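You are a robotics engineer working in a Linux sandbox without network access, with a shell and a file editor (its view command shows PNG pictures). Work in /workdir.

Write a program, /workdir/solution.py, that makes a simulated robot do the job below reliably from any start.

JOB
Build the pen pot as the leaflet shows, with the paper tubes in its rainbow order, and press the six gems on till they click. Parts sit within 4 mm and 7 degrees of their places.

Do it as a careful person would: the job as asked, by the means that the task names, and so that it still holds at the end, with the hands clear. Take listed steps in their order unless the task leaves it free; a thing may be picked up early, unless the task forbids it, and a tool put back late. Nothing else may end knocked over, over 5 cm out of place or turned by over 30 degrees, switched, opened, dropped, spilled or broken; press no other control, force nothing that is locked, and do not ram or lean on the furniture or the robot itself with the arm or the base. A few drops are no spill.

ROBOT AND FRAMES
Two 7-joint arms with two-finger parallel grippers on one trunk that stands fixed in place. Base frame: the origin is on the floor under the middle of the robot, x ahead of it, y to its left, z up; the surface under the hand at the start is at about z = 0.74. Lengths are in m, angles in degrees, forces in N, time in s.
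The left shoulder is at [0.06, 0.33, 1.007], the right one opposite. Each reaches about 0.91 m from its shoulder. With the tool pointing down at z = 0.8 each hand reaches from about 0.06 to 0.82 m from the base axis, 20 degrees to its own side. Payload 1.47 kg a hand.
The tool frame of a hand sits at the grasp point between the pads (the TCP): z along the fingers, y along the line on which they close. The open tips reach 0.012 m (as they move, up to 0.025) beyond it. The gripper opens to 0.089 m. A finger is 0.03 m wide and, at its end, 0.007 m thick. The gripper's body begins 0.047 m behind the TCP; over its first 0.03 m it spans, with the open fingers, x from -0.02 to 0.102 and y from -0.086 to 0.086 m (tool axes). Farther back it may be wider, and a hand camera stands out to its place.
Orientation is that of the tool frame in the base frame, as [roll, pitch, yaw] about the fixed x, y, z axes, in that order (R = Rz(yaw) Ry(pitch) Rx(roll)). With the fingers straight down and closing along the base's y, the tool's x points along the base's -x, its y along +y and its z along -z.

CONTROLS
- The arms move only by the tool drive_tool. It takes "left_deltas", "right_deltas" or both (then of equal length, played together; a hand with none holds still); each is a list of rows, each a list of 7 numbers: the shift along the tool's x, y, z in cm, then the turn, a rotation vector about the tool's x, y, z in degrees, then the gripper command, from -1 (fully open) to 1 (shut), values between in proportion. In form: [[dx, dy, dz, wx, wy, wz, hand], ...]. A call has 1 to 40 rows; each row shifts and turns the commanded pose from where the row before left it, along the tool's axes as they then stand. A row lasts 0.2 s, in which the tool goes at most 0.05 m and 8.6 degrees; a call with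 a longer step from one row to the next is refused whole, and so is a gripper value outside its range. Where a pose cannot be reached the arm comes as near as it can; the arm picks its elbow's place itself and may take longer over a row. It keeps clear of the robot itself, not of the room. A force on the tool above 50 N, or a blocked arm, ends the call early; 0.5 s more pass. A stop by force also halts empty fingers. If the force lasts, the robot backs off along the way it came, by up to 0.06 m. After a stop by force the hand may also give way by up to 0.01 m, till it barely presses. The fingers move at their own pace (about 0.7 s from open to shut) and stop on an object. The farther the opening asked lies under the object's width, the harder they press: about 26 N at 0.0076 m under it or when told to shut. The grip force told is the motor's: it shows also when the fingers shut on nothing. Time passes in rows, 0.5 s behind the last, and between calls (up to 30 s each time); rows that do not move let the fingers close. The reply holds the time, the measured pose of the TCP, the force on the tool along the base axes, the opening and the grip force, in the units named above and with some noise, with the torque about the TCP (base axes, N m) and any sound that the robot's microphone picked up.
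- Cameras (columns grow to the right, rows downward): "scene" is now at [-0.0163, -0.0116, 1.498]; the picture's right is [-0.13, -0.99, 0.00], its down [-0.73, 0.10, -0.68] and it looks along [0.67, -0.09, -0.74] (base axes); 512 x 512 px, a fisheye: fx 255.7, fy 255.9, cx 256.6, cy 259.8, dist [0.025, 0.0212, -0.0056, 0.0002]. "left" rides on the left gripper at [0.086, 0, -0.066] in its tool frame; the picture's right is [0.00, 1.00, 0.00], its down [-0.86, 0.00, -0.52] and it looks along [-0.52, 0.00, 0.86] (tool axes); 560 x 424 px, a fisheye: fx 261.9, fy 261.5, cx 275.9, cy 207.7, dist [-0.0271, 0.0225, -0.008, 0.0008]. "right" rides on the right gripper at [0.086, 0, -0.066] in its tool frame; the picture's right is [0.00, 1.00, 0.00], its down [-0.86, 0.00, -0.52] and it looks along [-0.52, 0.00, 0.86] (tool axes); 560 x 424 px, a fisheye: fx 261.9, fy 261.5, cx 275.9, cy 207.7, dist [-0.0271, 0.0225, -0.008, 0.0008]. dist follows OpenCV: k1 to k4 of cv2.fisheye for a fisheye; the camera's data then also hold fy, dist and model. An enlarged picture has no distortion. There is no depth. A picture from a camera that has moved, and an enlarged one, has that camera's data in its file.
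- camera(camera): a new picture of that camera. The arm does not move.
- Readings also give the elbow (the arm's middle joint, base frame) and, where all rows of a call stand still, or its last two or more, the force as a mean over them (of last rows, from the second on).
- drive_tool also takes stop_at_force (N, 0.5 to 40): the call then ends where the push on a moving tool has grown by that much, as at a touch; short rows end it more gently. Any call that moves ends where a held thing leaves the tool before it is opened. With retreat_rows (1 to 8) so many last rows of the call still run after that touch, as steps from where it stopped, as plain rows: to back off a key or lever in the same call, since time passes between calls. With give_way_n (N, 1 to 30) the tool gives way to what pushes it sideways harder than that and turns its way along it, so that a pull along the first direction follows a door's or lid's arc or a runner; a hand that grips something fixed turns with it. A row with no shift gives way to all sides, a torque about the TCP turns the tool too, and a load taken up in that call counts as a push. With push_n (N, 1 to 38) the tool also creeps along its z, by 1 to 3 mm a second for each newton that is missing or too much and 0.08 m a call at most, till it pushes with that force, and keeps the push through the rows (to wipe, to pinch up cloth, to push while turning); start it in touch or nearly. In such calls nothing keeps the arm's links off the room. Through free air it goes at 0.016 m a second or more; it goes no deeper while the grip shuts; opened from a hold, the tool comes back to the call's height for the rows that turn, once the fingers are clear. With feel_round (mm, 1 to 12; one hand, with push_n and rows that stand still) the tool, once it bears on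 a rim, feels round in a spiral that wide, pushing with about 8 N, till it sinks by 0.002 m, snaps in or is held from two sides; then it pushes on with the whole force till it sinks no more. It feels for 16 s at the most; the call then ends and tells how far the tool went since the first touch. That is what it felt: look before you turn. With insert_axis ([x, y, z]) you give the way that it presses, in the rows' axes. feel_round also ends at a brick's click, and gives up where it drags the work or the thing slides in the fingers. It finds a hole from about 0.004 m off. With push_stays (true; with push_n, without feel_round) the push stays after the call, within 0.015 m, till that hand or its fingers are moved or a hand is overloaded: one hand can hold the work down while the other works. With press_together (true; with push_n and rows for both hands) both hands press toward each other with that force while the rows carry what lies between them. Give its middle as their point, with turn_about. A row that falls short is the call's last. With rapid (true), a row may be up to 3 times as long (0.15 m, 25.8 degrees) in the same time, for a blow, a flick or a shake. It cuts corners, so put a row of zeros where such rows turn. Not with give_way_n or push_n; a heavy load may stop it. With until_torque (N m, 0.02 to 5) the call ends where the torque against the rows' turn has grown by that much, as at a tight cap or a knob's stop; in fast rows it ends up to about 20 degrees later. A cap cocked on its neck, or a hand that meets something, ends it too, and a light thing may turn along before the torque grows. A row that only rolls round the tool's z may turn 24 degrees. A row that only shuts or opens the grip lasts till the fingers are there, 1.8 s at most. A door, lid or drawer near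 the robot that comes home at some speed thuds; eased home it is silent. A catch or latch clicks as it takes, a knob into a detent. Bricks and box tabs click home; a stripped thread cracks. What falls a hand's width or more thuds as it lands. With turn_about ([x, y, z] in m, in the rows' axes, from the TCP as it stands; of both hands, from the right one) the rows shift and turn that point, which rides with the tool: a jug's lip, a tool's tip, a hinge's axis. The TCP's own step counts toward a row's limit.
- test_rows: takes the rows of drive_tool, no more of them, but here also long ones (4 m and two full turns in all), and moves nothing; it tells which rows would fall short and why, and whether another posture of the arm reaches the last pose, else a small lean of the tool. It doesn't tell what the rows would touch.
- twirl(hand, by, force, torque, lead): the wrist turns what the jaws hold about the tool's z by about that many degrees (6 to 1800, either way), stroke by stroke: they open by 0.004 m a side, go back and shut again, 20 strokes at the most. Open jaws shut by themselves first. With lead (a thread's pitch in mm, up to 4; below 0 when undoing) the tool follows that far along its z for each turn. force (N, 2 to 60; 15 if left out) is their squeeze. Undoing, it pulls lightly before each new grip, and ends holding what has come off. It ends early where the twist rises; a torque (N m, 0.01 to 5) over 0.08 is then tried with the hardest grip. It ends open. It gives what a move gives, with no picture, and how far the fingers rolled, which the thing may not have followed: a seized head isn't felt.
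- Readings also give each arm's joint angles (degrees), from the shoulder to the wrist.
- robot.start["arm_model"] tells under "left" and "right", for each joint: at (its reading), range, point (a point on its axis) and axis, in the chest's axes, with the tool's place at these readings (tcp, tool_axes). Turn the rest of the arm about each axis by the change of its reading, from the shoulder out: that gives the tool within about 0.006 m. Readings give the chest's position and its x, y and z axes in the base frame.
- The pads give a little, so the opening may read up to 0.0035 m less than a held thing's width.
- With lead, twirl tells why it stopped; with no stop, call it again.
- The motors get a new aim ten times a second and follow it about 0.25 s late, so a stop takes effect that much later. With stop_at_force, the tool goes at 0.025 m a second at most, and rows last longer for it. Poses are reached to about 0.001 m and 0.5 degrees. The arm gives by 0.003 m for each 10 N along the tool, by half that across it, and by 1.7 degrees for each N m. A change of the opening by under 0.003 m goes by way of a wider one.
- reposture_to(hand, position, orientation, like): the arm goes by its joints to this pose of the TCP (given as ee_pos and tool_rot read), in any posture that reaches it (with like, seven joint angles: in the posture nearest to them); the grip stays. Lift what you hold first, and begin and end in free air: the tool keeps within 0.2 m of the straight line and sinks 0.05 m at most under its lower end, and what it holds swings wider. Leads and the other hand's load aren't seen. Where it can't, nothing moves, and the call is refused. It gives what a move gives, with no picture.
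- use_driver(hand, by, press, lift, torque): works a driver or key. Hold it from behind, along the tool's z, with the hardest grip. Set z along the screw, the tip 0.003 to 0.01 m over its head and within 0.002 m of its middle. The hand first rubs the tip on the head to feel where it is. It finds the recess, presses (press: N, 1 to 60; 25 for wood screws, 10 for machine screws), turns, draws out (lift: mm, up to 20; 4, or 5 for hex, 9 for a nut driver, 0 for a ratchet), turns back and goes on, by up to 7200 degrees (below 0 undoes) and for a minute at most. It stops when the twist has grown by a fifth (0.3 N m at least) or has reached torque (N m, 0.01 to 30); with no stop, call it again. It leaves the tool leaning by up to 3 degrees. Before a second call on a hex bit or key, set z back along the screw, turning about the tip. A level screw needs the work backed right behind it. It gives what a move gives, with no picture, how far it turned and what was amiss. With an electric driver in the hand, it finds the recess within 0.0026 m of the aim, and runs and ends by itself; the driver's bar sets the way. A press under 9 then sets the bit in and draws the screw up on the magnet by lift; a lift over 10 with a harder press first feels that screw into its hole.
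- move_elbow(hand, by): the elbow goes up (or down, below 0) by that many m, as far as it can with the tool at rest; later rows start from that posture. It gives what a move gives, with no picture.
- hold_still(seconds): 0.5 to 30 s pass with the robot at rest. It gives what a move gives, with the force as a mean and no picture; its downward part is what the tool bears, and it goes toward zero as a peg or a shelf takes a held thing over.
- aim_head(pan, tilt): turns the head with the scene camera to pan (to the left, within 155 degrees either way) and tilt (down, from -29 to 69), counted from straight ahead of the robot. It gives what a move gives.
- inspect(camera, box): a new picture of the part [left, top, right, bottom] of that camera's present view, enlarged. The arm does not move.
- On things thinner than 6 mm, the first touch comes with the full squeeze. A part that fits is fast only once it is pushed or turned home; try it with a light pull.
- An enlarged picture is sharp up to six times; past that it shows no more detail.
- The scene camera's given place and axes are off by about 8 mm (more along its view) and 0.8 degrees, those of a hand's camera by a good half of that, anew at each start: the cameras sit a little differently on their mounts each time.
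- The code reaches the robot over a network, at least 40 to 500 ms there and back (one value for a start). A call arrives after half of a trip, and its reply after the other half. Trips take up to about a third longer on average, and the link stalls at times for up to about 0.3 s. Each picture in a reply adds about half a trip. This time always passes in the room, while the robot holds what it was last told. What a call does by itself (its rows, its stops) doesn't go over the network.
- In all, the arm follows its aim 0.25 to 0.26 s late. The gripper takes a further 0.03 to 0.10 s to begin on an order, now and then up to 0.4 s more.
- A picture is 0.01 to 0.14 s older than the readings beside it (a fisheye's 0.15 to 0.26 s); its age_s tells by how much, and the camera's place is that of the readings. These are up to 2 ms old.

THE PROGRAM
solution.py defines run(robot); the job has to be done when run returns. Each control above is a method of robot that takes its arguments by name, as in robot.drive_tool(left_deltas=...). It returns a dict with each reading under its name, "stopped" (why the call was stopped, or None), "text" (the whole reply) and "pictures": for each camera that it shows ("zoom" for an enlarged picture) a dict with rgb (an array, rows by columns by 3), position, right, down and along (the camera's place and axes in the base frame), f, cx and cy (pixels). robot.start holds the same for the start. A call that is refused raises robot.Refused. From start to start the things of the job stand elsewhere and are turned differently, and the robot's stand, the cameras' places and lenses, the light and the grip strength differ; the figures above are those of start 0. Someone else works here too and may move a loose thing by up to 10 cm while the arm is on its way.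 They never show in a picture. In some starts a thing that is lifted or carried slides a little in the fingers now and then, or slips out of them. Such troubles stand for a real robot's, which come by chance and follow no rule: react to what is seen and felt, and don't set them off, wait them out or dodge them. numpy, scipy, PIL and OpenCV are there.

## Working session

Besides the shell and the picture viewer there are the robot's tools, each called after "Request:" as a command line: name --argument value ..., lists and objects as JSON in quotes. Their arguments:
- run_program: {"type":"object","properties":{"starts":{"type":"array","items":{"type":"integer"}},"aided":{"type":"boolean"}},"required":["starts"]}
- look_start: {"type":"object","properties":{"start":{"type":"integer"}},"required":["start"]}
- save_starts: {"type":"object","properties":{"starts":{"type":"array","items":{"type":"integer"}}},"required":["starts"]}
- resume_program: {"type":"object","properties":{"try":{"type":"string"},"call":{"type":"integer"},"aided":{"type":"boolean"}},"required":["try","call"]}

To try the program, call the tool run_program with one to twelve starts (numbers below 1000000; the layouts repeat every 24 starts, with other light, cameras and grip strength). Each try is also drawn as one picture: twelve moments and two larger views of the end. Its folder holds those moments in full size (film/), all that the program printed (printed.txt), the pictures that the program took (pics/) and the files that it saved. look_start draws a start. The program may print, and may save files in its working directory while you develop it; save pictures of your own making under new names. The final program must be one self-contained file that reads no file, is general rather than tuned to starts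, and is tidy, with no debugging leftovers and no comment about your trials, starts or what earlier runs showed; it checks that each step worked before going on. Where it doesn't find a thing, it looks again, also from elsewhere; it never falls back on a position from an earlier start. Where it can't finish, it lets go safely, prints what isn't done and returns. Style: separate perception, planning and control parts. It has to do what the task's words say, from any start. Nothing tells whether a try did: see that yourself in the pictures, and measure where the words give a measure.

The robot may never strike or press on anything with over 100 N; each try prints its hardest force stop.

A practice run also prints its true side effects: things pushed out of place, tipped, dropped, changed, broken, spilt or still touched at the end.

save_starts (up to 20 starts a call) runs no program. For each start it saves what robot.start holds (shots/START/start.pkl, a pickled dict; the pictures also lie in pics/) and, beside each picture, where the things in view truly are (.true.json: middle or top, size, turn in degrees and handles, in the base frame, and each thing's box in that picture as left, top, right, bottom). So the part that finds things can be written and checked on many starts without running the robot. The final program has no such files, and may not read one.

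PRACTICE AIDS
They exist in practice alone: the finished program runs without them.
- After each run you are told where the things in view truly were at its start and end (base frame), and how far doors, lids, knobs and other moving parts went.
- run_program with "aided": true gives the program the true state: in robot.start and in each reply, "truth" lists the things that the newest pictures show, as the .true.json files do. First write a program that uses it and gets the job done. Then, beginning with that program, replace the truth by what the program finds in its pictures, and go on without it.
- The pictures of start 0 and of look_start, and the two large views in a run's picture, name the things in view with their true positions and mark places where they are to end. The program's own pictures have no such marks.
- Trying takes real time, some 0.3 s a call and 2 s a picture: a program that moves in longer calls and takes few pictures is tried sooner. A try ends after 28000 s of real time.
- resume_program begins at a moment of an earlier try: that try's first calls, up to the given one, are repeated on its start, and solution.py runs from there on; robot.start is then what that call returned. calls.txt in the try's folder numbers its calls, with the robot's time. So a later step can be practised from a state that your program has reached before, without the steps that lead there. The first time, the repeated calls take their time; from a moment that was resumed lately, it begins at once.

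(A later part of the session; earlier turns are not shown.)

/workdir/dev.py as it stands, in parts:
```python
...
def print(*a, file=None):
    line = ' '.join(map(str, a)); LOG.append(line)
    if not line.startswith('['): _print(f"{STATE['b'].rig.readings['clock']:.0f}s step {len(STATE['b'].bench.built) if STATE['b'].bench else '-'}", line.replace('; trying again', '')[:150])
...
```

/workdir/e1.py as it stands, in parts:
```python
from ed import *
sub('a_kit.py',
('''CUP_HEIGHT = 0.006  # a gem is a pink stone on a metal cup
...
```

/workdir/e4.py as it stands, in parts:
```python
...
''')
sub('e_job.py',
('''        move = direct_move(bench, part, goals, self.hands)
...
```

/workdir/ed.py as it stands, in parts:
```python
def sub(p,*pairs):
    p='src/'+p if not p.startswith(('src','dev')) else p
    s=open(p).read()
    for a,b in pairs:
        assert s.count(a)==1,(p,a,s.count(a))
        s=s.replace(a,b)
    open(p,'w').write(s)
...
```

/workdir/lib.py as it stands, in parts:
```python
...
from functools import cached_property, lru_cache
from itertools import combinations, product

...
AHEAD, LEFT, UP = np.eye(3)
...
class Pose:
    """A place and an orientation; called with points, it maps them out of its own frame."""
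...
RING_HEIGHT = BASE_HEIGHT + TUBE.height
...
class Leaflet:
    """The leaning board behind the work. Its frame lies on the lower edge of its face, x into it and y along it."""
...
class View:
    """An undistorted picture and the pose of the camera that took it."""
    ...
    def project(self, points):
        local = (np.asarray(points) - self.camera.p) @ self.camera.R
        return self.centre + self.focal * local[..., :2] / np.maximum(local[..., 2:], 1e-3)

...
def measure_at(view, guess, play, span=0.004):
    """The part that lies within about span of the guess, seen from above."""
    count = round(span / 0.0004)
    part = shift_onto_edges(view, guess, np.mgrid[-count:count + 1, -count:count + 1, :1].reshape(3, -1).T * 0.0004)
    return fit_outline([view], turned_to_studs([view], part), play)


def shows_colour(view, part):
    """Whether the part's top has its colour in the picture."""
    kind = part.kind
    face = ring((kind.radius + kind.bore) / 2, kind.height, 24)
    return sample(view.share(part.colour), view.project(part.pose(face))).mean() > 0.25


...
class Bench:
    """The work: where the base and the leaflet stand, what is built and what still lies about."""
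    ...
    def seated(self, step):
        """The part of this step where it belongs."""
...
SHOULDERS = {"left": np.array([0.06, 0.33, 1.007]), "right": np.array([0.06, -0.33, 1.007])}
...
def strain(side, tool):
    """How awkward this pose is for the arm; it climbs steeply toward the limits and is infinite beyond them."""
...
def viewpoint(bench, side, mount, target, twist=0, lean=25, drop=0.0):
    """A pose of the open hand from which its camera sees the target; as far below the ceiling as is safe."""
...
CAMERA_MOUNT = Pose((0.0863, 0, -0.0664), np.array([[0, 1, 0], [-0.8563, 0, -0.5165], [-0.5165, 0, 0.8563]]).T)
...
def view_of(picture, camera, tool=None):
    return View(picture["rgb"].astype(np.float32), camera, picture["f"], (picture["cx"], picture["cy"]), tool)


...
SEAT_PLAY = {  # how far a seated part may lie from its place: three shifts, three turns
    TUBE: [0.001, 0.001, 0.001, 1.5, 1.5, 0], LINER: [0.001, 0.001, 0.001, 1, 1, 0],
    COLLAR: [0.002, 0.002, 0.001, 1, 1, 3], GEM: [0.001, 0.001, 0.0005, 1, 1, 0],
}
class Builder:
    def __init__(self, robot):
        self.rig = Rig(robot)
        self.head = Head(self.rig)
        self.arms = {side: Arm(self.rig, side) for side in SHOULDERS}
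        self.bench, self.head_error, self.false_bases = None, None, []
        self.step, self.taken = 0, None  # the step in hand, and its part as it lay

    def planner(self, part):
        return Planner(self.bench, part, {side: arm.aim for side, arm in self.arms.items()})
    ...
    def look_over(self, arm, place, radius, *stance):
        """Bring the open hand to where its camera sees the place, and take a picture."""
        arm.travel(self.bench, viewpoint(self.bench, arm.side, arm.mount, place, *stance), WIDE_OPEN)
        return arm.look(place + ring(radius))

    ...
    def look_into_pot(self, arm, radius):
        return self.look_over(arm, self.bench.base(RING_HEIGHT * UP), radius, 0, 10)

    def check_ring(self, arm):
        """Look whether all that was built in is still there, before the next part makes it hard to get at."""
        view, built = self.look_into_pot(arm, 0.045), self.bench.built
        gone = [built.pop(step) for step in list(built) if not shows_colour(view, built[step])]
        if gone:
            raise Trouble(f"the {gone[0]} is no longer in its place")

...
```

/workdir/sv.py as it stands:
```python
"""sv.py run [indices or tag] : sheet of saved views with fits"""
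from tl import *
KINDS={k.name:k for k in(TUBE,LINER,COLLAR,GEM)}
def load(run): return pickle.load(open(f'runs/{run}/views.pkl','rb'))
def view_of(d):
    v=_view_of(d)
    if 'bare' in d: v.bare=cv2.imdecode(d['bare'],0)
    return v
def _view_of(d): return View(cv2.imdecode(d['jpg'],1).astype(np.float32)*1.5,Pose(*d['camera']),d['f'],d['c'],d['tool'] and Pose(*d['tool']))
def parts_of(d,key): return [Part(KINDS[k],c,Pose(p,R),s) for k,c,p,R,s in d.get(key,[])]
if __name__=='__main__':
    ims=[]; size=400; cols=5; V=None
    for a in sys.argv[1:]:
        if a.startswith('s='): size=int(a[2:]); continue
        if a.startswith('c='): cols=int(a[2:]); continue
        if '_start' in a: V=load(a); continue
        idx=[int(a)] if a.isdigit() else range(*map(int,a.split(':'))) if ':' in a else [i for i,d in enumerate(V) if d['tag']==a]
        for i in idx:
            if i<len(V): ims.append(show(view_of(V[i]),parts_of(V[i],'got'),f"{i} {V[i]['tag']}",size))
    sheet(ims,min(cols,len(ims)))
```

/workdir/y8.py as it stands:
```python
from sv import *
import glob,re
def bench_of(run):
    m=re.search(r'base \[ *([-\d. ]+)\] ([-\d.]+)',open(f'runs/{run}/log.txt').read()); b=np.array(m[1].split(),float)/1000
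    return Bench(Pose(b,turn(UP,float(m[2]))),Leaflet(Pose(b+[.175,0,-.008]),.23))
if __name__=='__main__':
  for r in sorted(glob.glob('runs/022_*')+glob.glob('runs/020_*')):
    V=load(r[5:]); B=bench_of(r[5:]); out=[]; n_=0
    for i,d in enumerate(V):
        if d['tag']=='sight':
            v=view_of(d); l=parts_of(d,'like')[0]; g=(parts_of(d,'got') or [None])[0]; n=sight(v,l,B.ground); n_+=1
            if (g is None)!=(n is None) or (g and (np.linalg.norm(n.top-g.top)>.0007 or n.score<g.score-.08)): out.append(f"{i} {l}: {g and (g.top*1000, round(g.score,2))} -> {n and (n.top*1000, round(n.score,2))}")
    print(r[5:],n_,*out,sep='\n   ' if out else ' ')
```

Request:
run_program --starts '[96,97,98,99,100,101,102,103,104,105,106,107]'

```text
start 96: the program ran to its end; ended at 672 s after 402 calls; force stops 0; side effects: none; picture: runs/032_start96/film.png
truly, at the start (base frame, m): paper tube middle [0.69, 0.1, 0.795], turned -90.0 degrees; paper tube middle [0.69, -0.245, 0.795], turned -90.0 degrees; paper tube middle [0.76, 0.035, 0.795], turned -90.0 degrees; paper tube middle [0.76, -0.31, 0.795], turned -90.0 degrees; paper tube middle [0.76, 0.165, 0.795], turned -90.0 degrees; paper tube middle [0.69, -0.375, 0.795], turned -90.0 degrees; paper tube middle [0.76, -0.245, 0.795], turned -90.0 degrees; paper tube middle [0.76, 0.1, 0.795], turned -90.0 degrees; paper tube middle [0.69, -0.31, 0.795], turned -90.0 degrees; paper tube middle [0.69, 0.035, 0.795], turned -90.0 degrees; paper tube middle [0.76, -0.375, 0.795], turned -90.0 degrees; paper tube middle [0.69, 0.165, 0.795], turned -90.0 degrees; card liner middle [0.676, 0.254, 0.795], turned -178.0 degrees; stud collar middle [0.793, 0.245, 0.76], turned -180.0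 degrees; press-on gem middle [0.649, -0.369, 0.754], turned -109.0 degrees; press-on gem middle [0.568, -0.419, 0.754], turned -146.0 degrees
truly, at the end (base frame, m): paper tube middle [0.695, -0.075, 0.807], turned -73.0 degrees; paper tube middle [0.71, -0.131, 0.807], turned -109.0 degrees; paper tube middle [0.669, -0.09, 0.807], turned -104.0 degrees; paper tube middle [0.725, -0.105, 0.808], turned -105.0 degrees; paper tube middle [0.669, -0.12, 0.807], turned -103.0 degrees; paper tube middle [0.71, -0.079, 0.807], turned -107.0 degrees; paper tube middle [0.695, -0.135, 0.807], turned -75.0 degrees; paper tube middle [0.68, -0.079, 0.807], turned -83.0 degrees; paper tube middle [0.721, -0.12, 0.807], turned -104.0 degrees; paper tube middle [0.665, -0.105, 0.807], turned -78.0 degrees; paper tube middle [0.721, -0.09, 0.807], turned -107.0 degrees; paper tube middle [0.68, -0.131, 0.807], turned -59.0 degrees; card liner middle [0.696, -0.105, 0.807], turned -143.0 degrees; stud collar middle [0.696, -0.105, 0.856], turned -149.0 degrees; press-on gem middle [0.723, -0.089, 0.869], turned -63.0 degrees; press-on gem middle [0.697, -0.137, 0.869], turned -132.0 degrees
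570s step 17 the gem slipped out of the fingers
672s step 20 The pen pot is built.

start 97: the program ran to its end; ended at 669 s after 383 calls; force stops 0; side effects: none; picture: runs/032_start97/film.png
truly, at the start (base frame, m): paper tube middle [0.64, 0.15, 0.795], turned -90.0 degrees; paper tube middle [0.64, -0.195, 0.795], turned -90.0 degrees; paper tube middle [0.71, 0.085, 0.795], turned -90.0 degrees; paper tube middle [0.71, -0.26, 0.795], turned -90.0 degrees; paper tube middle [0.71, 0.215, 0.795], turned -90.0 degrees; paper tube middle [0.64, -0.325, 0.795], turned -90.0 degrees; paper tube middle [0.71, -0.195, 0.795], turned -90.0 degrees; paper tube middle [0.71, 0.15, 0.795], turned -90.0 degrees; paper tube middle [0.64, -0.26, 0.795], turned -90.0 degrees; paper tube middle [0.64, 0.085, 0.795], turned -90.0 degrees; paper tube middle [0.71, -0.325, 0.795], turned -90.0 degrees; paper tube middle [0.64, 0.215, 0.795], turned -90.0 degrees; card liner middle [0.658, 0.299, 0.795], turned 9.0 degrees; stud collar middle [0.51, 0.224, 0.76], turned -80.0 degrees; press-on gem middle [0.547, 0.005, 0.754], turned -35.0 degrees; press-on gem middle [0.538, -0.027, 0.754], turned -94.0 degrees
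truly, at the end (base frame, m): paper tube middle [0.645, -0.024, 0.807], turned -87.0 degrees; paper tube middle [0.66, -0.08, 0.807], turned -69.0 degrees; paper tube middle [0.619, -0.039, 0.808], turned -109.0 degrees; paper tube middle [0.675, -0.054, 0.808], turned -71.0 degrees; paper tube middle [0.619, -0.069, 0.808], turned -108.0 degrees; paper tube middle [0.66, -0.028, 0.807], turned -71.0 degrees; paper tube middle [0.645, -0.084, 0.807], turned -72.0 degrees; paper tube middle [0.63, -0.028, 0.808], turned -109.0 degrees; paper tube middle [0.671, -0.069, 0.807], turned -70.0 degrees; paper tube middle [0.616, -0.054, 0.808], turned -106.0 degrees; paper tube middle [0.67, -0.039, 0.808], turned -70.0 degrees; paper tube middle [0.63, -0.08, 0.807], turned -110.0 degrees; card liner middle [0.646, -0.055, 0.807], turned 10.0 degrees; stud collar middle [0.648, -0.055, 0.856], turned -30.0 degrees; press-on gem middle [0.647, -0.023, 0.87], turned -126.0 degrees; press-on gem middle [0.62, -0.071, 0.869], turned -64.0 degrees
669s step 20 The pen pot is built.

start 98: the program ran to its end; ended at 647 s after 373 calls; force stops 0; side effects: none; picture: runs/032_start98/film.png
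truly, at the start (base frame, m): paper tube middle [0.64, 0.15, 0.795], turned -90.0 degrees; paper tube middle [0.64, -0.195, 0.795], turned -90.0 degrees; paper tube middle [0.71, 0.085, 0.795], turned -90.0 degrees; paper tube middle [0.71, -0.26, 0.795], turned -90.0 degrees; paper tube middle [0.71, 0.215, 0.795], turned -90.0 degrees; paper tube middle [0.64, -0.325, 0.795], turned -90.0 degrees; paper tube middle [0.71, -0.195, 0.795], turned -90.0 degrees; paper tube middle [0.71, 0.15, 0.795], turned -90.0 degrees; paper tube middle [0.64, -0.26, 0.795], turned -90.0 degrees; paper tube middle [0.64, 0.085, 0.795], turned -90.0 degrees; paper tube middle [0.71, -0.325, 0.795], turned -90.0 degrees; paper tube middle [0.64, 0.215, 0.795], turned -90.0 degrees; card liner middle [0.469, -0.036, 0.795], turned -66.0 degrees; stud collar middle [0.47, 0.124, 0.76], turned 5.0 degrees; press-on gem middle [0.661, -0.377, 0.754], turned -53.0 degrees; press-on gem middle [0.533, 0.009, 0.754], turned 80.0 degrees
truly, at the end (base frame, m): paper tube middle [0.645, -0.025, 0.807], turned -104.0 degrees; paper tube middle [0.66, -0.081, 0.807], turned -83.0 degrees; paper tube middle [0.619, -0.04, 0.807], turned -89.0 degrees; paper tube middle [0.675, -0.055, 0.808], turned -92.0 degrees; paper tube middle [0.619, -0.069, 0.808], turned -135.0 degrees; paper tube middle [0.66, -0.029, 0.807], turned -83.0 degrees; paper tube middle [0.645, -0.085, 0.808], turned -89.0 degrees; paper tube middle [0.63, -0.029, 0.807], turned -107.0 degrees; paper tube middle [0.67, -0.07, 0.807], turned -91.0 degrees; paper tube middle [0.615, -0.055, 0.808], turned -53.0 degrees; paper tube middle [0.671, -0.04, 0.807], turned -91.0 degrees; paper tube middle [0.63, -0.08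, 0.808], turned -94.0 degrees; card liner middle [0.646, -0.054, 0.807], turned -68.0 degrees; stud collar middle [0.647, -0.053, 0.856], turned -31.0 degrees; press-on gem middle [0.647, -0.085, 0.87], turned 95.0 degrees; press-on gem middle [0.648, -0.022, 0.869], turned 75.0 degrees
646s step 20 The pen pot is built.

start 99: the program ran to its end; ended at 853 s after 403 calls; force stops 0; side effects: none; picture: runs/032_start99/film.png
truly, at the start (base frame, m): paper tube middle [0.69, 0.25, 0.795], turned -90.0 degrees; paper tube middle [0.69, -0.095, 0.795], turned -90.0 degrees; paper tube middle [0.76, 0.185, 0.795], turned -90.0 degrees; paper tube middle [0.76, -0.16, 0.795], turned -90.0 degrees; paper tube middle [0.76, 0.315, 0.795], turned -90.0 degrees; paper tube middle [0.69, -0.225, 0.795], turned -90.0 degrees; paper tube middle [0.76, -0.095, 0.795], turned -90.0 degrees; paper tube middle [0.76, 0.25, 0.795], turned -90.0 degrees; paper tube middle [0.69, -0.16, 0.795], turned -90.0 degrees; paper tube middle [0.69, 0.185, 0.795], turned -90.0 degrees; paper tube middle [0.76, -0.225, 0.795], turned -90.0 degrees; paper tube middle [0.69, 0.315, 0.795], turned -90.0 degrees; card liner middle [0.57, 0.264, 0.795], turned -126.0 degrees; stud collar middle [0.531, 0.058, 0.76], turned 126.0 degrees; press-on gem middle [0.491, -0.277, 0.746], turned 162.0 degrees; press-on gem middle [0.713, -0.307, 0.754], turned 41.0 degrees
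truly, at the end (base frame, m): paper tube middle [0.694, 0.075, 0.807], turned -97.0 degrees; paper tube middle [0.709, 0.019, 0.807], turned -90.0 degrees; paper tube middle [0.72, 0.03, 0.807], turned -86.0 degrees; paper tube middle [0.665, 0.045, 0.807], turned -79.0 degrees; paper tube middle [0.721, 0.06, 0.807], turned -87.0 degrees; paper tube middle [0.68, 0.019, 0.808], turned -77.0 degrees; paper tube middle [0.694, 0.015, 0.807], turned -82.0 degrees; paper tube middle [0.68, 0.071, 0.807], turned -72.0 degrees; paper tube middle [0.668, 0.06, 0.807], turned -90.0 degrees; paper tube middle [0.725, 0.045, 0.807], turned -103.0 degrees; paper tube middle [0.669, 0.03, 0.807], turned -83.0 degrees; paper tube middle [0.709, 0.071, 0.807], turned -93.0 degrees; card liner middle [0.696, 0.046, 0.807], turned -139.0 degrees; stud collar middle [0.696, 0.046, 0.856], turned 90.0 degrees; press-on gem middle [0.668, 0.031, 0.869], turned -48.0 degrees; press-on gem middle [0.668, 0.062, 0.869], turned 41.0 degrees
666s step 16 the gem slipped out of the fingers
853s step 20 The pen pot is built.

start 100: the program ran to its end; ended at 803 s after 455 calls; force stops 0; side effects: none; picture: runs/032_start100/film.png
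truly, at the start (base frame, m): paper tube middle [0.69, 0.2, 0.795], turned -90.0 degrees; paper tube middle [0.69, -0.145, 0.795], turned -90.0 degrees; paper tube middle [0.76, 0.135, 0.795], turned -90.0 degrees; paper tube middle [0.76, -0.21, 0.795], turned -90.0 degrees; paper tube middle [0.76, 0.265, 0.795], turned -90.0 degrees; paper tube middle [0.69, -0.275, 0.795], turned -90.0 degrees; paper tube middle [0.76, -0.145, 0.795], turned -90.0 degrees; paper tube middle [0.76, 0.2, 0.795], turned -90.0 degrees; paper tube middle [0.69, -0.21, 0.795], turned -90.0 degrees; paper tube middle [0.69, 0.135, 0.795], turned -90.0 degrees; paper tube middle [0.76, -0.275, 0.795], turned -90.0 degrees; paper tube middle [0.69, 0.265, 0.795], turned -90.0 degrees; card liner middle [0.513, -0.094, 0.795], turned 124.0 degrees; stud collar middle [0.536, 0.309, 0.76], turned 121.0 degrees; press-on gem middle [0.678, -0.176, 0.754], turned -19.0 degrees; press-on gem middle [0.713, 0.076, 0.754], turned -27.0 degrees
truly, at the end (base frame, m): paper tube middle [0.695, 0.026, 0.807], turned -107.0 degrees; paper tube middle [0.71, -0.03, 0.807], turned -73.0 degrees; paper tube middle [0.669, 0.011, 0.807], turned -92.0 degrees; paper tube middle [0.725, -0.004, 0.807], turned -78.0 degrees; paper tube middle [0.721, 0.01, 0.808], turned -106.0 degrees; paper tube middle [0.68, -0.03, 0.808], turned -73.0 degrees; paper tube middle [0.695, -0.034, 0.807], turned -74.0 degrees; paper tube middle [0.68, 0.022, 0.807], turned -107.0 degrees; paper tube middle [0.721, -0.019, 0.807], turned -71.0 degrees; paper tube middle [0.665, -0.005, 0.808], turned -86.0 degrees; paper tube middle [0.669, -0.019, 0.808], turned -78.0 degrees; paper tube middle [0.71, 0.022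, 0.807], turned -110.0 degrees; card liner middle [0.695, -0.005, 0.807], turned 124.0 degrees; stud collar middle [0.697, -0.004, 0.856], turned 89.0 degrees; press-on gem middle [0.697, 0.028, 0.87], turned -50.0 degrees; press-on gem middle [0.724, 0.011, 0.869], turned -27.0 degrees
403s step 10 the blue tube slipped out of the fingers
803s step 20 The pen pot is built.

start 101: the program ran to its end; ended at 846 s after 432 calls; force stops 0; side effects: none; picture: runs/032_start101/film.png
truly, at the start (base frame, m): paper tube middle [0.69, 0.25, 0.795], turned -90.0 degrees; paper tube middle [0.69, -0.095, 0.795], turned -90.0 degrees; paper tube middle [0.76, 0.185, 0.795], turned -90.0 degrees; paper tube middle [0.76, -0.16, 0.795], turned -90.0 degrees; paper tube middle [0.76, 0.315, 0.795], turned -90.0 degrees; paper tube middle [0.69, -0.225, 0.795], turned -90.0 degrees; paper tube middle [0.76, -0.095, 0.795], turned -90.0 degrees; paper tube middle [0.76, 0.25, 0.795], turned -90.0 degrees; paper tube middle [0.69, -0.16, 0.795], turned -90.0 degrees; paper tube middle [0.69, 0.185, 0.795], turned -90.0 degrees; paper tube middle [0.76, -0.225, 0.795], turned -90.0 degrees; paper tube middle [0.69, 0.315, 0.795], turned -90.0 degrees; card liner middle [0.635, 0.193, 0.795], turned 99.0 degrees; stud collar middle [0.551, 0.107, 0.76], turned 5.0 degrees; press-on gem middle [0.69, -0.029, 0.754], turned 125.0 degrees; press-on gem middle [0.512, -0.171, 0.754], turned 153.0 degrees
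truly, at the end (base frame, m): paper tube middle [0.695, 0.075, 0.807], turned -108.0 degrees; paper tube middle [0.71, 0.018, 0.808], turned -74.0 degrees; paper tube middle [0.721, 0.03, 0.808], turned -89.0 degrees; paper tube middle [0.665, 0.045, 0.807], turned -70.0 degrees; paper tube middle [0.68, 0.019, 0.807], turned -71.0 degrees; paper tube middle [0.695, 0.014, 0.807], turned -71.0 degrees; paper tube middle [0.669, 0.06, 0.808], turned -93.0 degrees; paper tube middle [0.725, 0.044, 0.807], turned -110.0 degrees; paper tube middle [0.669, 0.03, 0.807], turned -93.0 degrees; card liner middle [0.696, 0.045, 0.807], turned 83.0 degrees; stud collar middle [0.695, 0.046, 0.856], turned -31.0 degrees; press-on gem middle [0.667, 0.03, 0.869], turned 141.0 degrees; press-on gem middle [0.722, 0.03, 0.869], turned -132.0 degrees; press-on gem middle [0.668, 0.062, 0.869], turned 156.0 degrees; press-on gem middle [0.694, 0.014, 0.87], turned -17.0 degrees; press-on gem middle [0.722, 0.061, 0.869], turned 40.0 degrees
845s step 20 The pen pot is built.

start 102: the program ran to its end; ended at 784 s after 414 calls; force stops 0; side effects: none; picture: runs/032_start102/film.png
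truly, at the start (base frame, m): paper tube middle [0.59, 0.25, 0.795], turned -90.0 degrees; paper tube middle [0.59, -0.095, 0.795], turned -90.0 degrees; paper tube middle [0.66, 0.185, 0.795], turned -90.0 degrees; paper tube middle [0.66, -0.16, 0.795], turned -90.0 degrees; paper tube middle [0.66, 0.315, 0.795], turned -90.0 degrees; paper tube middle [0.59, -0.225, 0.795], turned -90.0 degrees; paper tube middle [0.66, -0.095, 0.795], turned -90.0 degrees; paper tube middle [0.66, 0.25, 0.795], turned -90.0 degrees; paper tube middle [0.59, -0.16, 0.795], turned -90.0 degrees; paper tube middle [0.59, 0.185, 0.795], turned -90.0 degrees; paper tube middle [0.66, -0.225, 0.795], turned -90.0 degrees; paper tube middle [0.59, 0.315, 0.795], turned -90.0 degrees; card liner middle [0.539, 0.409, 0.795], turned 161.0 degrees; stud collar middle [0.751, 0.33, 0.757], turned -91.0 degrees; press-on gem middle [0.672, 0.042, 0.754], turned 64.0 degrees; press-on gem middle [0.529, 0.154, 0.754], turned 92.0 degrees
truly, at the end (base frame, m): paper tube middle [0.594, 0.015, 0.807], turned -105.0 degrees; paper tube middle [0.609, 0.019, 0.807], turned -104.0 degrees; paper tube middle [0.621, 0.03, 0.807], turned -104.0 degrees; paper tube middle [0.564, 0.045, 0.807], turned -91.0 degrees; paper tube middle [0.62, 0.06, 0.807], turned -73.0 degrees; paper tube middle [0.579, 0.02, 0.807], turned -93.0 degrees; paper tube middle [0.594, 0.075, 0.807], turned -79.0 degrees; paper tube middle [0.579, 0.071, 0.807], turned -93.0 degrees; paper tube middle [0.568, 0.06, 0.807], turned -84.0 degrees; paper tube middle [0.624, 0.045, 0.807], turned -105.0 degrees; paper tube middle [0.568, 0.03, 0.807], turned -89.0 degrees; paper tube middle [0.61, 0.071, 0.807],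 turned -88.0 degrees; card liner middle [0.595, 0.044, 0.807], turned 145.0 degrees; stud collar middle [0.595, 0.044, 0.856], turned -89.0 degrees; press-on gem middle [0.623, 0.029, 0.869], turned 137.0 degrees; press-on gem middle [0.622, 0.06, 0.869], turned 17.0 degrees
784s step 20 The pen pot is built.

start 103: the program ran to its end; ended at 772 s after 389 calls; force stops 0; side effects: none; picture: runs/032_start103/film.png
truly, at the start (base frame, m): paper tube middle [0.54, 0.15, 0.795], turned -90.0 degrees; paper tube middle [0.54, -0.195, 0.795], turned -90.0 degrees; paper tube middle [0.61, 0.085, 0.795], turned -90.0 degrees; paper tube middle [0.61, -0.26, 0.795], turned -90.0 degrees; paper tube middle [0.61, 0.215, 0.795], turned -90.0 degrees; paper tube middle [0.54, -0.325, 0.795], turned -90.0 degrees; paper tube middle [0.61, -0.195, 0.795], turned -90.0 degrees; paper tube middle [0.61, 0.15, 0.795], turned -90.0 degrees; paper tube middle [0.54, -0.26, 0.795], turned -90.0 degrees; paper tube middle [0.54, 0.085, 0.795], turned -90.0 degrees; paper tube middle [0.61, -0.325, 0.795], turned -90.0 degrees; paper tube middle [0.54, 0.215, 0.795], turned -90.0 degrees; card liner middle [0.444, 0.142, 0.795], turned 66.0 degrees; stud collar middle [0.456, 0.271, 0.76], turned -18.0 degrees; press-on gem middle [0.328, -0.124, 0.746], turned 115.0 degrees; press-on gem middle [0.527, -0.144, 0.754], turned -84.0 degrees
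truly, at the end (base frame, m): paper tube middle [0.545, -0.084, 0.808], turned -91.0 degrees; paper tube middle [0.56, -0.081, 0.807], turned -91.0 degrees; paper tube middle [0.519, -0.04, 0.807], turned -89.0 degrees; paper tube middle [0.515, -0.055, 0.808], turned -86.0 degrees; paper tube middle [0.519, -0.069, 0.808], turned -103.0 degrees; paper tube middle [0.56, -0.029, 0.807], turned -77.0 degrees; paper tube middle [0.545, -0.025, 0.807], turned -143.0 degrees; paper tube middle [0.53, -0.029, 0.807], turned -91.0 degrees; paper tube middle [0.571, -0.07, 0.807], turned -88.0 degrees; paper tube middle [0.575, -0.054, 0.807], turned -87.0 degrees; paper tube middle [0.57, -0.04, 0.808], turned -82.0 degrees; paper tube middle [0.53, -0.08, 0.808], turned -97.0 degrees; card liner middle [0.545, -0.055, 0.807], turned 68.0 degrees; stud collar middle [0.547, -0.053, 0.856], turned -30.0 degrees; press-on gem middle [0.546, -0.022, 0.869], turned 71.0 degrees; press-on gem middle [0.519, -0.037, 0.869], turned 22.0 degrees
772s step 20 The pen pot is built.

start 104: the program ran to its end; ended at 903 s after 435 calls; force stops 0; side effects: none; picture: runs/032_start104/film.png
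truly, at the start (base frame, m): paper tube middle [0.54, 0.25, 0.795], turned -90.0 degrees; paper tube middle [0.54, -0.095, 0.795], turned -90.0 degrees; paper tube middle [0.61, 0.185, 0.795], turned -90.0 degrees; paper tube middle [0.61, -0.16, 0.795], turned -90.0 degrees; paper tube middle [0.61, 0.315, 0.795], turned -90.0 degrees; paper tube middle [0.54, -0.225, 0.795], turned -90.0 degrees; paper tube middle [0.61, -0.095, 0.795], turned -90.0 degrees; paper tube middle [0.61, 0.25, 0.795], turned -90.0 degrees; paper tube middle [0.54, -0.16, 0.795], turned -90.0 degrees; paper tube middle [0.54, 0.185, 0.795], turned -90.0 degrees; paper tube middle [0.61, -0.225, 0.795], turned -90.0 degrees; paper tube middle [0.54, 0.315, 0.795], turned -90.0 degrees; card liner middle [0.439, 0.292, 0.795], turned 124.0 degrees; stud collar middle [0.395, -0.011, 0.76], turned 37.0 degrees; press-on gem middle [0.579, -0.177, 0.754], turned -140.0 degrees; press-on gem middle [0.644, -0.026, 0.754], turned 19.0 degrees
truly, at the end (base frame, m): paper tube middle [0.545, 0.076, 0.807], turned -86.0 degrees; paper tube middle [0.56, 0.019, 0.807], turned -91.0 degrees; paper tube middle [0.519, 0.061, 0.807], turned -87.0 degrees; paper tube middle [0.575, 0.045, 0.808], turned -77.0 degrees; paper tube middle [0.519, 0.031, 0.808], turned -91.0 degrees; paper tube middle [0.56, 0.071, 0.807], turned -160.0 degrees; paper tube middle [0.544, 0.015, 0.807], turned -89.0 degrees; paper tube middle [0.53, 0.072, 0.807], turned -91.0 degrees; paper tube middle [0.571, 0.03, 0.807], turned -91.0 degrees; paper tube middle [0.515, 0.046, 0.808], turned -88.0 degrees; paper tube middle [0.571, 0.06, 0.807], turned -71.0 degrees; paper tube middle [0.53, 0.019, 0.807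], turned -94.0 degrees; card liner middle [0.545, 0.047, 0.807], turned 125.0 degrees; stud collar middle [0.547, 0.046, 0.856], turned 31.0 degrees; press-on gem middle [0.574, 0.062, 0.869], turned -66.0 degrees; press-on gem middle [0.574, 0.031, 0.869], turned 5.0 degrees
903s step 20 The pen pot is built.

start 105: the program ran to its end; ended at 708 s after 411 calls; force stops 0; side effects: none; picture: runs/032_start105/film.png
truly, at the start (base frame, m): paper tube middle [0.69, 0.25, 0.795], turned -90.0 degrees; paper tube middle [0.69, -0.095, 0.795], turned -90.0 degrees; paper tube middle [0.76, 0.185, 0.795], turned -90.0 degrees; paper tube middle [0.76, -0.16, 0.795], turned -90.0 degrees; paper tube middle [0.76, 0.315, 0.795], turned -90.0 degrees; paper tube middle [0.69, -0.225, 0.795], turned -90.0 degrees; paper tube middle [0.76, -0.095, 0.795], turned -90.0 degrees; paper tube middle [0.76, 0.25, 0.795], turned -90.0 degrees; paper tube middle [0.69, -0.16, 0.795], turned -90.0 degrees; paper tube middle [0.69, 0.185, 0.795], turned -90.0 degrees; paper tube middle [0.76, -0.225, 0.795], turned -90.0 degrees; paper tube middle [0.69, 0.315, 0.795], turned -90.0 degrees; card liner middle [0.542, 0.171, 0.795], turned -99.0 degrees; stud collar middle [0.713, 0.4, 0.76], turned 89.0 degrees; press-on gem middle [0.548, -0.029, 0.754], turned 103.0 degrees; press-on gem middle [0.602, -0.206, 0.754], turned -158.0 degrees
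truly, at the end (base frame, m): paper tube middle [0.695, 0.015, 0.807], turned -109.0 degrees; paper tube middle [0.68, 0.071, 0.807], turned -74.0 degrees; paper tube middle [0.721, 0.03, 0.807], turned -106.0 degrees; paper tube middle [0.666, 0.045, 0.808], turned -73.0 degrees; paper tube middle [0.721, 0.06, 0.807], turned -104.0 degrees; paper tube middle [0.68, 0.019, 0.807], turned -75.0 degrees; paper tube middle [0.71, 0.019, 0.807], turned -106.0 degrees; paper tube middle [0.669, 0.06, 0.807], turned -73.0 degrees; paper tube middle [0.725, 0.045, 0.807], turned -104.0 degrees; paper tube middle [0.669, 0.03, 0.808], turned -75.0 degrees; paper tube middle [0.71, 0.071, 0.807], turned -107.0 degrees; card liner middle [0.695, 0.045, 0.807], turned -99.0 degrees; stud collar middle [0.697, 0.045, 0.856], turned 32.0 degrees; press-on gem middle [0.698, 0.014, 0.869], turned 135.0 degrees; press-on gem middle [0.725, 0.03, 0.869], turned -114.0 degrees; press-on gem middle [0.67, 0.028, 0.869], turned 177.0 degrees
708s step 20 The pen pot is built.

start 106: the program ran to its end; ended at 629 s after 373 calls; force stops 0; side effects: none; picture: runs/032_start106/film.png
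truly, at the start (base frame, m): paper tube middle [0.54, 0.1, 0.795], turned -90.0 degrees; paper tube middle [0.54, -0.245, 0.795], turned -90.0 degrees; paper tube middle [0.61, 0.035, 0.795], turned -90.0 degrees; paper tube middle [0.61, -0.31, 0.795], turned -90.0 degrees; paper tube middle [0.61, 0.165, 0.795], turned -90.0 degrees; paper tube middle [0.54, -0.375, 0.795], turned -90.0 degrees; paper tube middle [0.61, -0.245, 0.795], turned -90.0 degrees; paper tube middle [0.61, 0.1, 0.795], turned -90.0 degrees; paper tube middle [0.54, -0.31, 0.795], turned -90.0 degrees; paper tube middle [0.54, 0.035, 0.795], turned -90.0 degrees; paper tube middle [0.61, -0.375, 0.795], turned -90.0 degrees; paper tube middle [0.54, 0.165, 0.795], turned -90.0 degrees; card liner middle [0.42, -0.025, 0.795], turned -40.0 degrees; stud collar middle [0.474, 0.103, 0.76], turned -94.0 degrees; press-on gem middle [0.702, -0.395, 0.746], turned -86.0 degrees; press-on gem middle [0.437, -0.278, 0.754], turned 71.0 degrees
truly, at the end (base frame, m): paper tube middle [0.545, -0.075, 0.807], turned -75.0 degrees; paper tube middle [0.56, -0.131, 0.807], turned -71.0 degrees; paper tube middle [0.571, -0.12, 0.807], turned -72.0 degrees; paper tube middle [0.515, -0.105, 0.807], turned -108.0 degrees; paper tube middle [0.519, -0.12, 0.807], turned -87.0 degrees; paper tube middle [0.56, -0.079, 0.807], turned -73.0 degrees; paper tube middle [0.545, -0.135, 0.807], turned -73.0 degrees; paper tube middle [0.53, -0.079, 0.807], turned -104.0 degrees; paper tube middle [0.519, -0.09, 0.807], turned -94.0 degrees; paper tube middle [0.575, -0.105, 0.807], turned -71.0 degrees; paper tube middle [0.571, -0.09, 0.807], turned -65.0 degrees; paper tube middle [0.53, -0.131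, 0.807], turned -100.0 degrees; card liner middle [0.545, -0.106, 0.807], turned -39.0 degrees; stud collar middle [0.546, -0.104, 0.856], turned -149.0 degrees; press-on gem middle [0.545, -0.073, 0.869], turned -116.0 degrees; press-on gem middle [0.573, -0.088, 0.869], turned 133.0 degrees
629s step 20 The pen pot is built.

start 107: the program ran to its end; ended at 1005 s after 468 calls; force stops 0; side effects: none; picture: runs/032_start107/film.png
truly, at the start (base frame, m): paper tube middle [0.59, 0.2, 0.795], turned -90.0 degrees; paper tube middle [0.59, -0.145, 0.795], turned -90.0 degrees; paper tube middle [0.66, 0.135, 0.795], turned -90.0 degrees; paper tube middle [0.66, -0.21, 0.795], turned -90.0 degrees; paper tube middle [0.66, 0.265, 0.795], turned -90.0 degrees; paper tube middle [0.59, -0.275, 0.795], turned -90.0 degrees; paper tube middle [0.66, -0.145, 0.795], turned -90.0 degrees; paper tube middle [0.66, 0.2, 0.795], turned -90.0 degrees; paper tube middle [0.59, -0.21, 0.795], turned -90.0 degrees; paper tube middle [0.59, 0.135, 0.795], turned -90.0 degrees; paper tube middle [0.66, -0.275, 0.795], turned -90.0 degrees; paper tube middle [0.59, 0.265, 0.795], turned -90.0 degrees; card liner middle [0.692, -0.04, 0.795], turned -175.0 degrees; stud collar middle [0.439, 0.127, 0.76], turned 174.0 degrees; press-on gem middle [0.692, 0.08, 0.754], turned -144.0 degrees; press-on gem middle [0.616, -0.078, 0.754], turned -179.0 degrees
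truly, at the end (base frame, m): paper tube middle [0.595, 0.026, 0.807], turned -88.0 degrees; paper tube middle [0.61, -0.03, 0.807], turned -72.0 degrees; paper tube middle [0.569, 0.011, 0.807], turned -105.0 degrees; paper tube middle [0.625, -0.004, 0.808], turned -77.0 degrees; paper tube middle [0.569, -0.019, 0.807], turned -109.0 degrees; paper tube middle [0.61, 0.022, 0.807], turned -76.0 degrees; paper tube middle [0.595, -0.034, 0.807], turned -106.0 degrees; paper tube middle [0.58, 0.022, 0.808], turned -107.0 degrees; paper tube middle [0.621, -0.019, 0.807], turned -75.0 degrees; paper tube middle [0.565, -0.004, 0.807], turned -107.0 degrees; paper tube middle [0.621, 0.011, 0.808], turned -76.0 degrees; paper tube middle [0.58, -0.03, 0.807], turned -109.0 degrees; card liner middle [0.595, -0.004, 0.807], turned -162.0 degrees; stud collar middle [0.596, -0.005, 0.856], turned 148.0 degrees; press-on gem middle [0.597, 0.026, 0.869], turned -144.0 degrees; press-on gem middle [0.623, -0.022, 0.869], turned 150.0 degrees
501s step 11 the orange tube is no longer in its place
1005s step 20 The pen pot is built.
```

```bash
cd /workdir; cp -r src src_032; grep -h " ring " runs/032_*/log.txt | sed 's/.* v//' | cut -c1-110; i=$(grep " ring " runs/032_start107/log.txt | head -1 | sed 's/.* v\([0-9]*\) .*/\1/'); python sv.py 032_start107 ring 032_start96 ring s=450 c=3
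```

```text
58 ring [0.98, 0.98, 0.71, 0.46, 1.0, 1.0, 1.0, 1.0, 1.0, 0.98]
70 ring [1.0, 1.0, 0.76, 0.55, 1.0, 1.0, 1.0, 1.0, 1.0, 1.0, 1.0, 1.0]
75 ring [1.0, 1.0, 0.79, 0.57, 1.0, 1.0, 1.0, 1.0, 1.0, 1.0, 1.0, 1.0, 0.6]
60 ring [1.0, 1.0, 0.99, 0.62, 1.0, 1.0, 1.0, 1.0, 1.0, 1.0, 1.0, 1.0]
65 ring [1.0, 0.53, 0.34, 1.0, 1.0, 1.0, 1.0, 1.0, 1.0, 1.0, 1.0, 1.0, 0.43]
65 ring [1.0, 1.0, 0.98, 0.9, 1.0, 1.0, 1.0, 1.0, 1.0, 1.0, 1.0, 1.0]
70 ring [0.96, 0.8, 1.0, 0.91, 0.79, 1.0, 1.0, 1.0, 1.0, 1.0, 1.0, 1.0, 0.56]
66 ring [0.78, 0.4, 0.88, 0.99, 0.85, 1.0, 1.0, 1.0, 1.0, 1.0, 1.0, 1.0]
71 ring [0.83, 0.57, 0.88, 0.95, 0.79, 0.91, 1.0, 1.0, 1.0, 1.0, 1.0, 1.0, 0.51]
61 ring [0.97, 0.84, 1.0, 0.98, 0.82, 1.0, 1.0, 1.0, 1.0, 1.0, 1.0, 1.0]
66 ring [0.99, 0.82, 0.99, 0.96, 0.8, 1.0, 1.0, 1.0, 1.0, 1.0, 1.0, 1.0, 0.57]
65 ring [0.88, 1.0, 0.95, 0.55, 1.0, 1.0, 1.0, 1.0, 1.0, 1.0, 1.0, 1.0]
70 ring [0.99, 0.35, 0.82, 1.0, 1.0, 1.0, 0.99, 1.0, 1.0, 1.0, 1.0, 1.0, 0.6]
60 ring [0.92, 0.87, 1.0, 0.85, 0.71, 0.76, 0.93, 1.0, 1.0, 1.0, 1.0, 1.0]
65 ring [0.95, 0.9, 0.99, 0.72, 0.65, 0.71, 0.81, 1.0, 1.0, 1.0, 1.0, 1.0, 0.65]
64 ring [0.89, 0.2, 0.93, 1.0, 0.96, 0.96, 1.0, 1.0, 1.0, 1.0, 1.0, 1.0]
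65 ring [0.74, 0.99, 0.68, 1.0, 1.0, 1.0, 0.97, 0.91, 0.93, 0.6, 0.59]
72 ring [1.0, 0.95, 0.74, 1.0, 1.0, 1.0, 1.0, 1.0, 1.0, 0.79, 0.83, 1.0, 0.67]
65 ring [0.97, 0.48, 1.0, 0.98, 0.77, 0.94, 0.75, 1.0, 1.0, 1.0, 1.0, 1.0]
70 ring [0.97, 0.45, 1.0, 0.99, 0.8, 0.99, 0.78, 1.0, 1.0, 1.0, 1.0, 1.0, 0.82]
93 ring [0.0, 0.0, 0.0, 0.0, 0.0, 0.0, 0.0, 0.0, 0.0, 0.0, 0.0, 0.0, 0.02, 0.75, 0.99, 1.0, 1.0]
60 ring [0.91, 0.41, 1.0, 1.0, 1.0, 1.0, 1.0, 1.0, 1.0, 1.0, 1.0, 1.0]
65 ring [0.97, 0.56, 1.0, 0.99, 0.94, 1.0, 1.0, 1.0, 1.0, 1.0, 1.0, 1.0, 0.82]
61 ring [0.95, 0.57, 0.99, 0.87, 0.79, 0.78, 1.0, 1.0, 1.0, 1.0, 1.0, 1.0]
66 ring [0.88, 0.67, 1.0, 0.93, 0.85, 0.74, 1.0, 1.0, 1.0, 1.0, 1.0, 1.0, 0.57]
61 ring [1.0, 1.0, 0.82, 0.81, 1.0, 1.0, 1.0, 1.0, 1.0, 1.0, 1.0, 1.0]
66 ring [1.0, 0.3, 0.55, 1.0, 1.0, 1.0, 1.0, 1.0, 0.88, 1.0, 1.0, 1.0, 0.51]
86 ring [0.0, 0.0, 0.0, 0.0, 0.0, 0.0, 0.0, 0.0, 0.0, 0.0, 0.0, 0.0, 0.0, 0.79, 1.0, 1.0]
```

View /workdir/v/b.png

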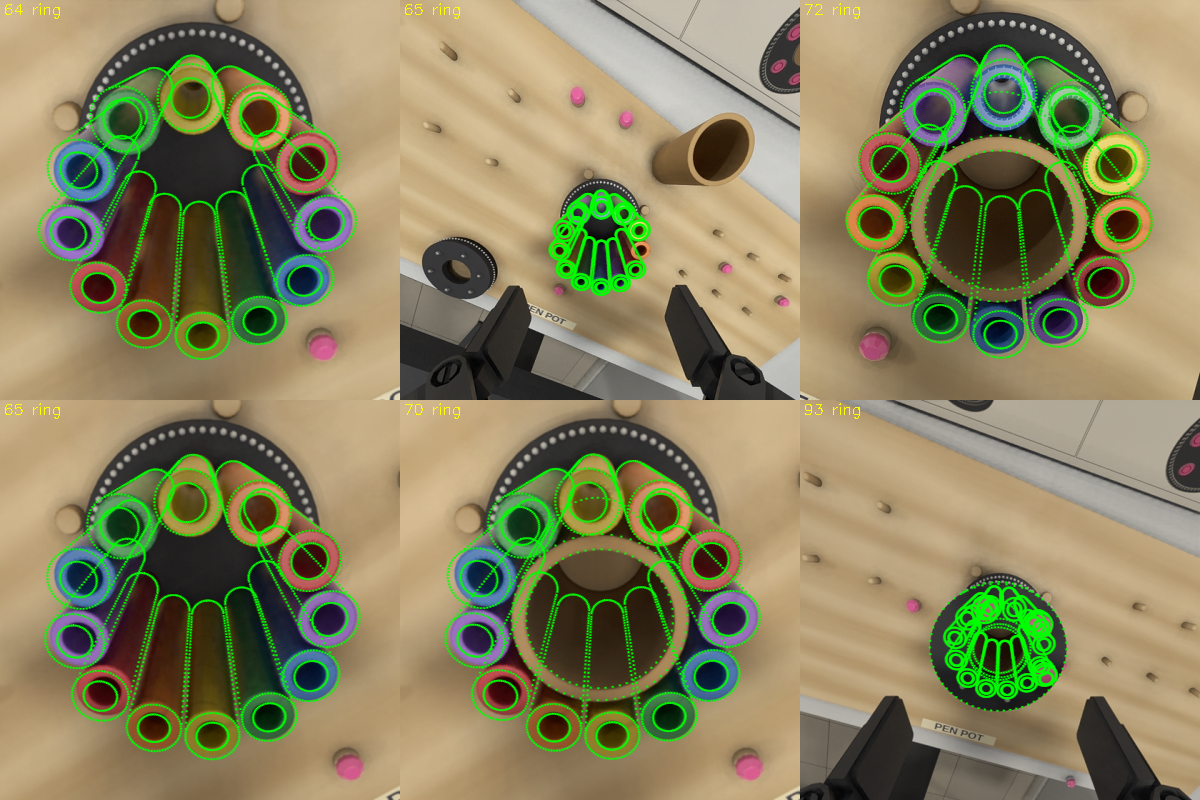

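```bash
cd /workdir && cat > a5.py <<'EOF'
from y8 import *
for r in sorted(glob.glob('runs/032_*')):
    r=r[5:]; V=load(r); B=bench_of(r)
    for i,d in enumerate(V):
        if d['tag']=='ring' and len(d['got'])<14:
            v=view_of(d); P=parts_of(d,'got')
            if len(P)<12: P=[B.seated(s) for s in range(13)]
            print(r,i,len(d['got']),' '.join(f'{measure_at(v,p,SEAT_PLAY[p.kind],.003).score:.2f}' for p in P))
EOF
python a5.py
```

```text
032_start100 58 10 0.85 0.80 0.81 0.95 0.97 0.89 0.79 0.85 0.88 0.87 0.33 0.39 0.33
032_start100 70 12 0.85 0.80 0.83 0.85 0.99 0.88 0.87 0.81 0.79 0.92 0.98 0.89
032_start100 75 13 0.77 0.73 0.86 0.88 1.00 0.86 0.79 0.73 0.67 0.63 0.65 0.63 0.79
032_start101 60 12 0.86 0.84 0.84 0.90 0.98 0.90 0.75 0.83 0.84 0.85 0.98 0.93
032_start101 65 13 0.78 0.85 0.98 0.97 0.82 0.76 0.72 0.66 0.62 0.65 0.72 0.76 0.81
032_start102 65 12 0.82 0.83 0.85 0.93 0.99 0.95 0.84 0.86 0.88 0.83 0.92 0.92
032_start102 70 13 0.78 0.83 0.99 0.89 0.85 0.79 0.72 0.64 0.65 0.64 0.72 0.74 0.81
032_start103 66 12 0.84 0.90 0.99 0.88 0.80 0.85 0.83 0.99 0.96 0.86 0.85 0.83
032_start103 71 13 0.83 0.92 0.99 0.90 0.77 0.74 0.65 0.64 0.62 0.63 0.70 0.78 0.82
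032_start104 61 12 0.74 0.81 0.99 0.94 0.83 0.82 0.85 0.93 0.94 0.88 0.82 0.75
032_start104 66 13 0.79 0.81 0.99 0.88 0.86 0.71 0.69 0.67 0.64 0.63 0.71 0.80 0.82
032_start105 65 12 0.83 0.85 0.91 0.88 0.98 0.89 0.85 0.85 0.84 0.84 0.97 0.91
032_start105 70 13 0.79 0.89 0.99 0.97 0.87 0.83 0.68 0.63 0.65 0.64 0.71 0.72 0.78
032_start106 60 12 0.80 0.99 0.99 0.86 0.81 0.83 0.84 0.83 0.99 0.94 0.85 0.82
032_start106 65 13 0.85 0.98 0.98 0.85 0.80 0.75 0.70 0.63 0.63 0.69 0.75 0.83 0.86
032_start107 64 12 0.85 0.83 0.98 0.85 0.88 0.86 0.81 0.93 0.99 0.85 0.80 0.83
032_start107 65 11 0.81 0.82 0.82 0.91 0.87 0.95 0.80 0.77 0.85 0.84 0.94 0.88 0.31
032_start107 72 13 0.73 0.86 0.89 1.00 0.90 0.77 0.74 0.71 0.64 0.66 0.64 0.70 0.85
032_start96 65 12 0.79 0.90 0.98 0.89 0.79 0.85 0.84 0.98 0.94 0.85 0.88 0.82
032_start96 70 13 0.78 0.88 0.99 0.89 0.79 0.76 0.73 0.65 0.63 0.64 0.71 0.79 0.78
032_start97 60 12 0.88 0.83 0.99 0.86 0.80 0.79 0.79 0.94 0.99 0.86 0.86 0.79
032_start97 65 13 0.80 0.91 0.99 0.89 0.75 0.72 0.71 0.62 0.64 0.63 0.70 0.78 0.79
032_start98 61 12 0.82 0.83 0.99 0.86 0.84 0.84 0.81 0.93 0.99 0.88 0.84 0.87
032_start98 66 13 0.79 0.84 0.98 0.86 0.83 0.71 0.73 0.65 0.64 0.63 0.70 0.84 0.85
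032_start99 61 12 0.79 0.81 0.85 0.83 1.00 0.90 0.82 0.80 0.90 0.81 0.94 0.81
032_start99 66 13 0.80 0.85 0.98 0.98 0.80 0.76 0.71 0.64 0.66 0.64 0.67 0.81 0.89
```

```bash
cd /workdir && python - <<'EOF'
from ed import *
sub('e_job.py',('''        return self.look_over(arm, self.bench.base(RING_HEIGHT * UP), radius, 0, 10)
''','''        """A picture from above; from another side each time, as sheen or a finger may spoil one."""
        return self.look_over(arm, self.bench.base(RING_HEIGHT * UP), radius, next(self.twists), 10)
'''),
('''        gone = [built.pop(step) for step in list(built) if not shows_colour(view, built[step])]
''','''        gone = [built.pop(step) for step, part in list(built.items())
                if not shows_colour(view, part) and measure_at(view, part, SEAT_PLAY[part.kind], 0.003).score < 0.5]
'''),
('''  # the step in hand, and its part as it lay
''','''  # the step in hand, and its part as it lay
        self.twists = cycle((0, 25, -25))
'''))
sub('a_kit.py',("import combinations, product","import combinations, cycle, product"))
EOF
./build.sh dev.py && python -c "import solution" && awk 'length>120' lib.py | wc -l; cat > a6.py <<'EOF'
from tl import *
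for bx,by in product((.545,.695),(-.105,.045)):
  b=np.array([bx,by,.748]); B=Bench(Pose(b),Leaflet(Pose(b+[.16,0,-.002]),.23))
  for n in (12,18):
    for s in range(n): B.built[s]=B.seated(s)
    out=[]
    for side in SHOULDERS:
      for tw in (0,25,-25):
        t=viewpoint(B,side,CAMERA_MOUNT,B.base(RING_HEIGHT*UP),tw,10); v=View(None,t@CAMERA_MOUNT,262,(280,212)); out.append(f'{side[0]}{tw}: {strain(side,t):.1f} {v.project(B.base(RING_HEIGHT*UP))}')
    print(bx,by,n,*out)
EOF
python a6.py
```

```text
0
0.545 -0.105 12 l0: 0.0 [280. 212.] l25: 0.1 [280. 212.] l-25: 0.1 [280. 212.] r0: 0.0 [280. 212.] r25: 0.1 [280. 212.] r-25: 0.1 [280. 212.]
0.545 -0.105 18 l0: 0.0 [280. 212.] l25: 0.1 [280. 212.] l-25: 0.1 [280. 212.] r0: 0.0 [280. 212.] r25: 0.1 [280. 212.] r-25: 0.1 [280. 212.]
0.545 0.045 12 l0: 0.0 [280. 212.] l25: 0.1 [280. 212.] l-25: 0.1 [280. 212.] r0: 0.0 [280. 212.] r25: 0.1 [280. 212.] r-25: 0.1 [280. 212.]
0.545 0.045 18 l0: 0.0 [280. 212.] l25: 0.1 [280. 212.] l-25: 0.1 [280. 212.] r0: 0.0 [280. 212.] r25: 0.1 [280. 212.] r-25: 0.1 [280. 212.]
0.695 -0.105 12 l0: 4.3 [280. 212.] l25: 1.8 [289.5 193.7] l-25: 1.8 [270.5 193.7] r0: 0.0 [280. 212.] r25: 0.1 [280. 212.] r-25: 0.1 [280. 212.]
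0.695 -0.105 18 l0: 1.6 [280.  185.8] l25: 2.5 [296.3 180.3] l-25: 2.5 [263.7 180.3] r0: 0.0 [280. 212.] r25: 0.1 [280. 212.] r-25: 0.1 [280. 212.]
0.695 0.045 12 l0: 0.0 [280. 212.] l25: 0.1 [280. 212.] l-25: 0.1 [280. 212.] r0: 0.3 [280. 212.] r25: 0.6 [280. 212.] r-25: 0.6 [280. 212.]
0.695 0.045 18 l0: 0.0 [280. 212.] l25: 0.1 [280. 212.] l-25: 0.1 [280. 212.] r0: 0.7 [280. 212.] r25: 1.1 [280. 212.] r-25: 1.1 [280. 212.]
```

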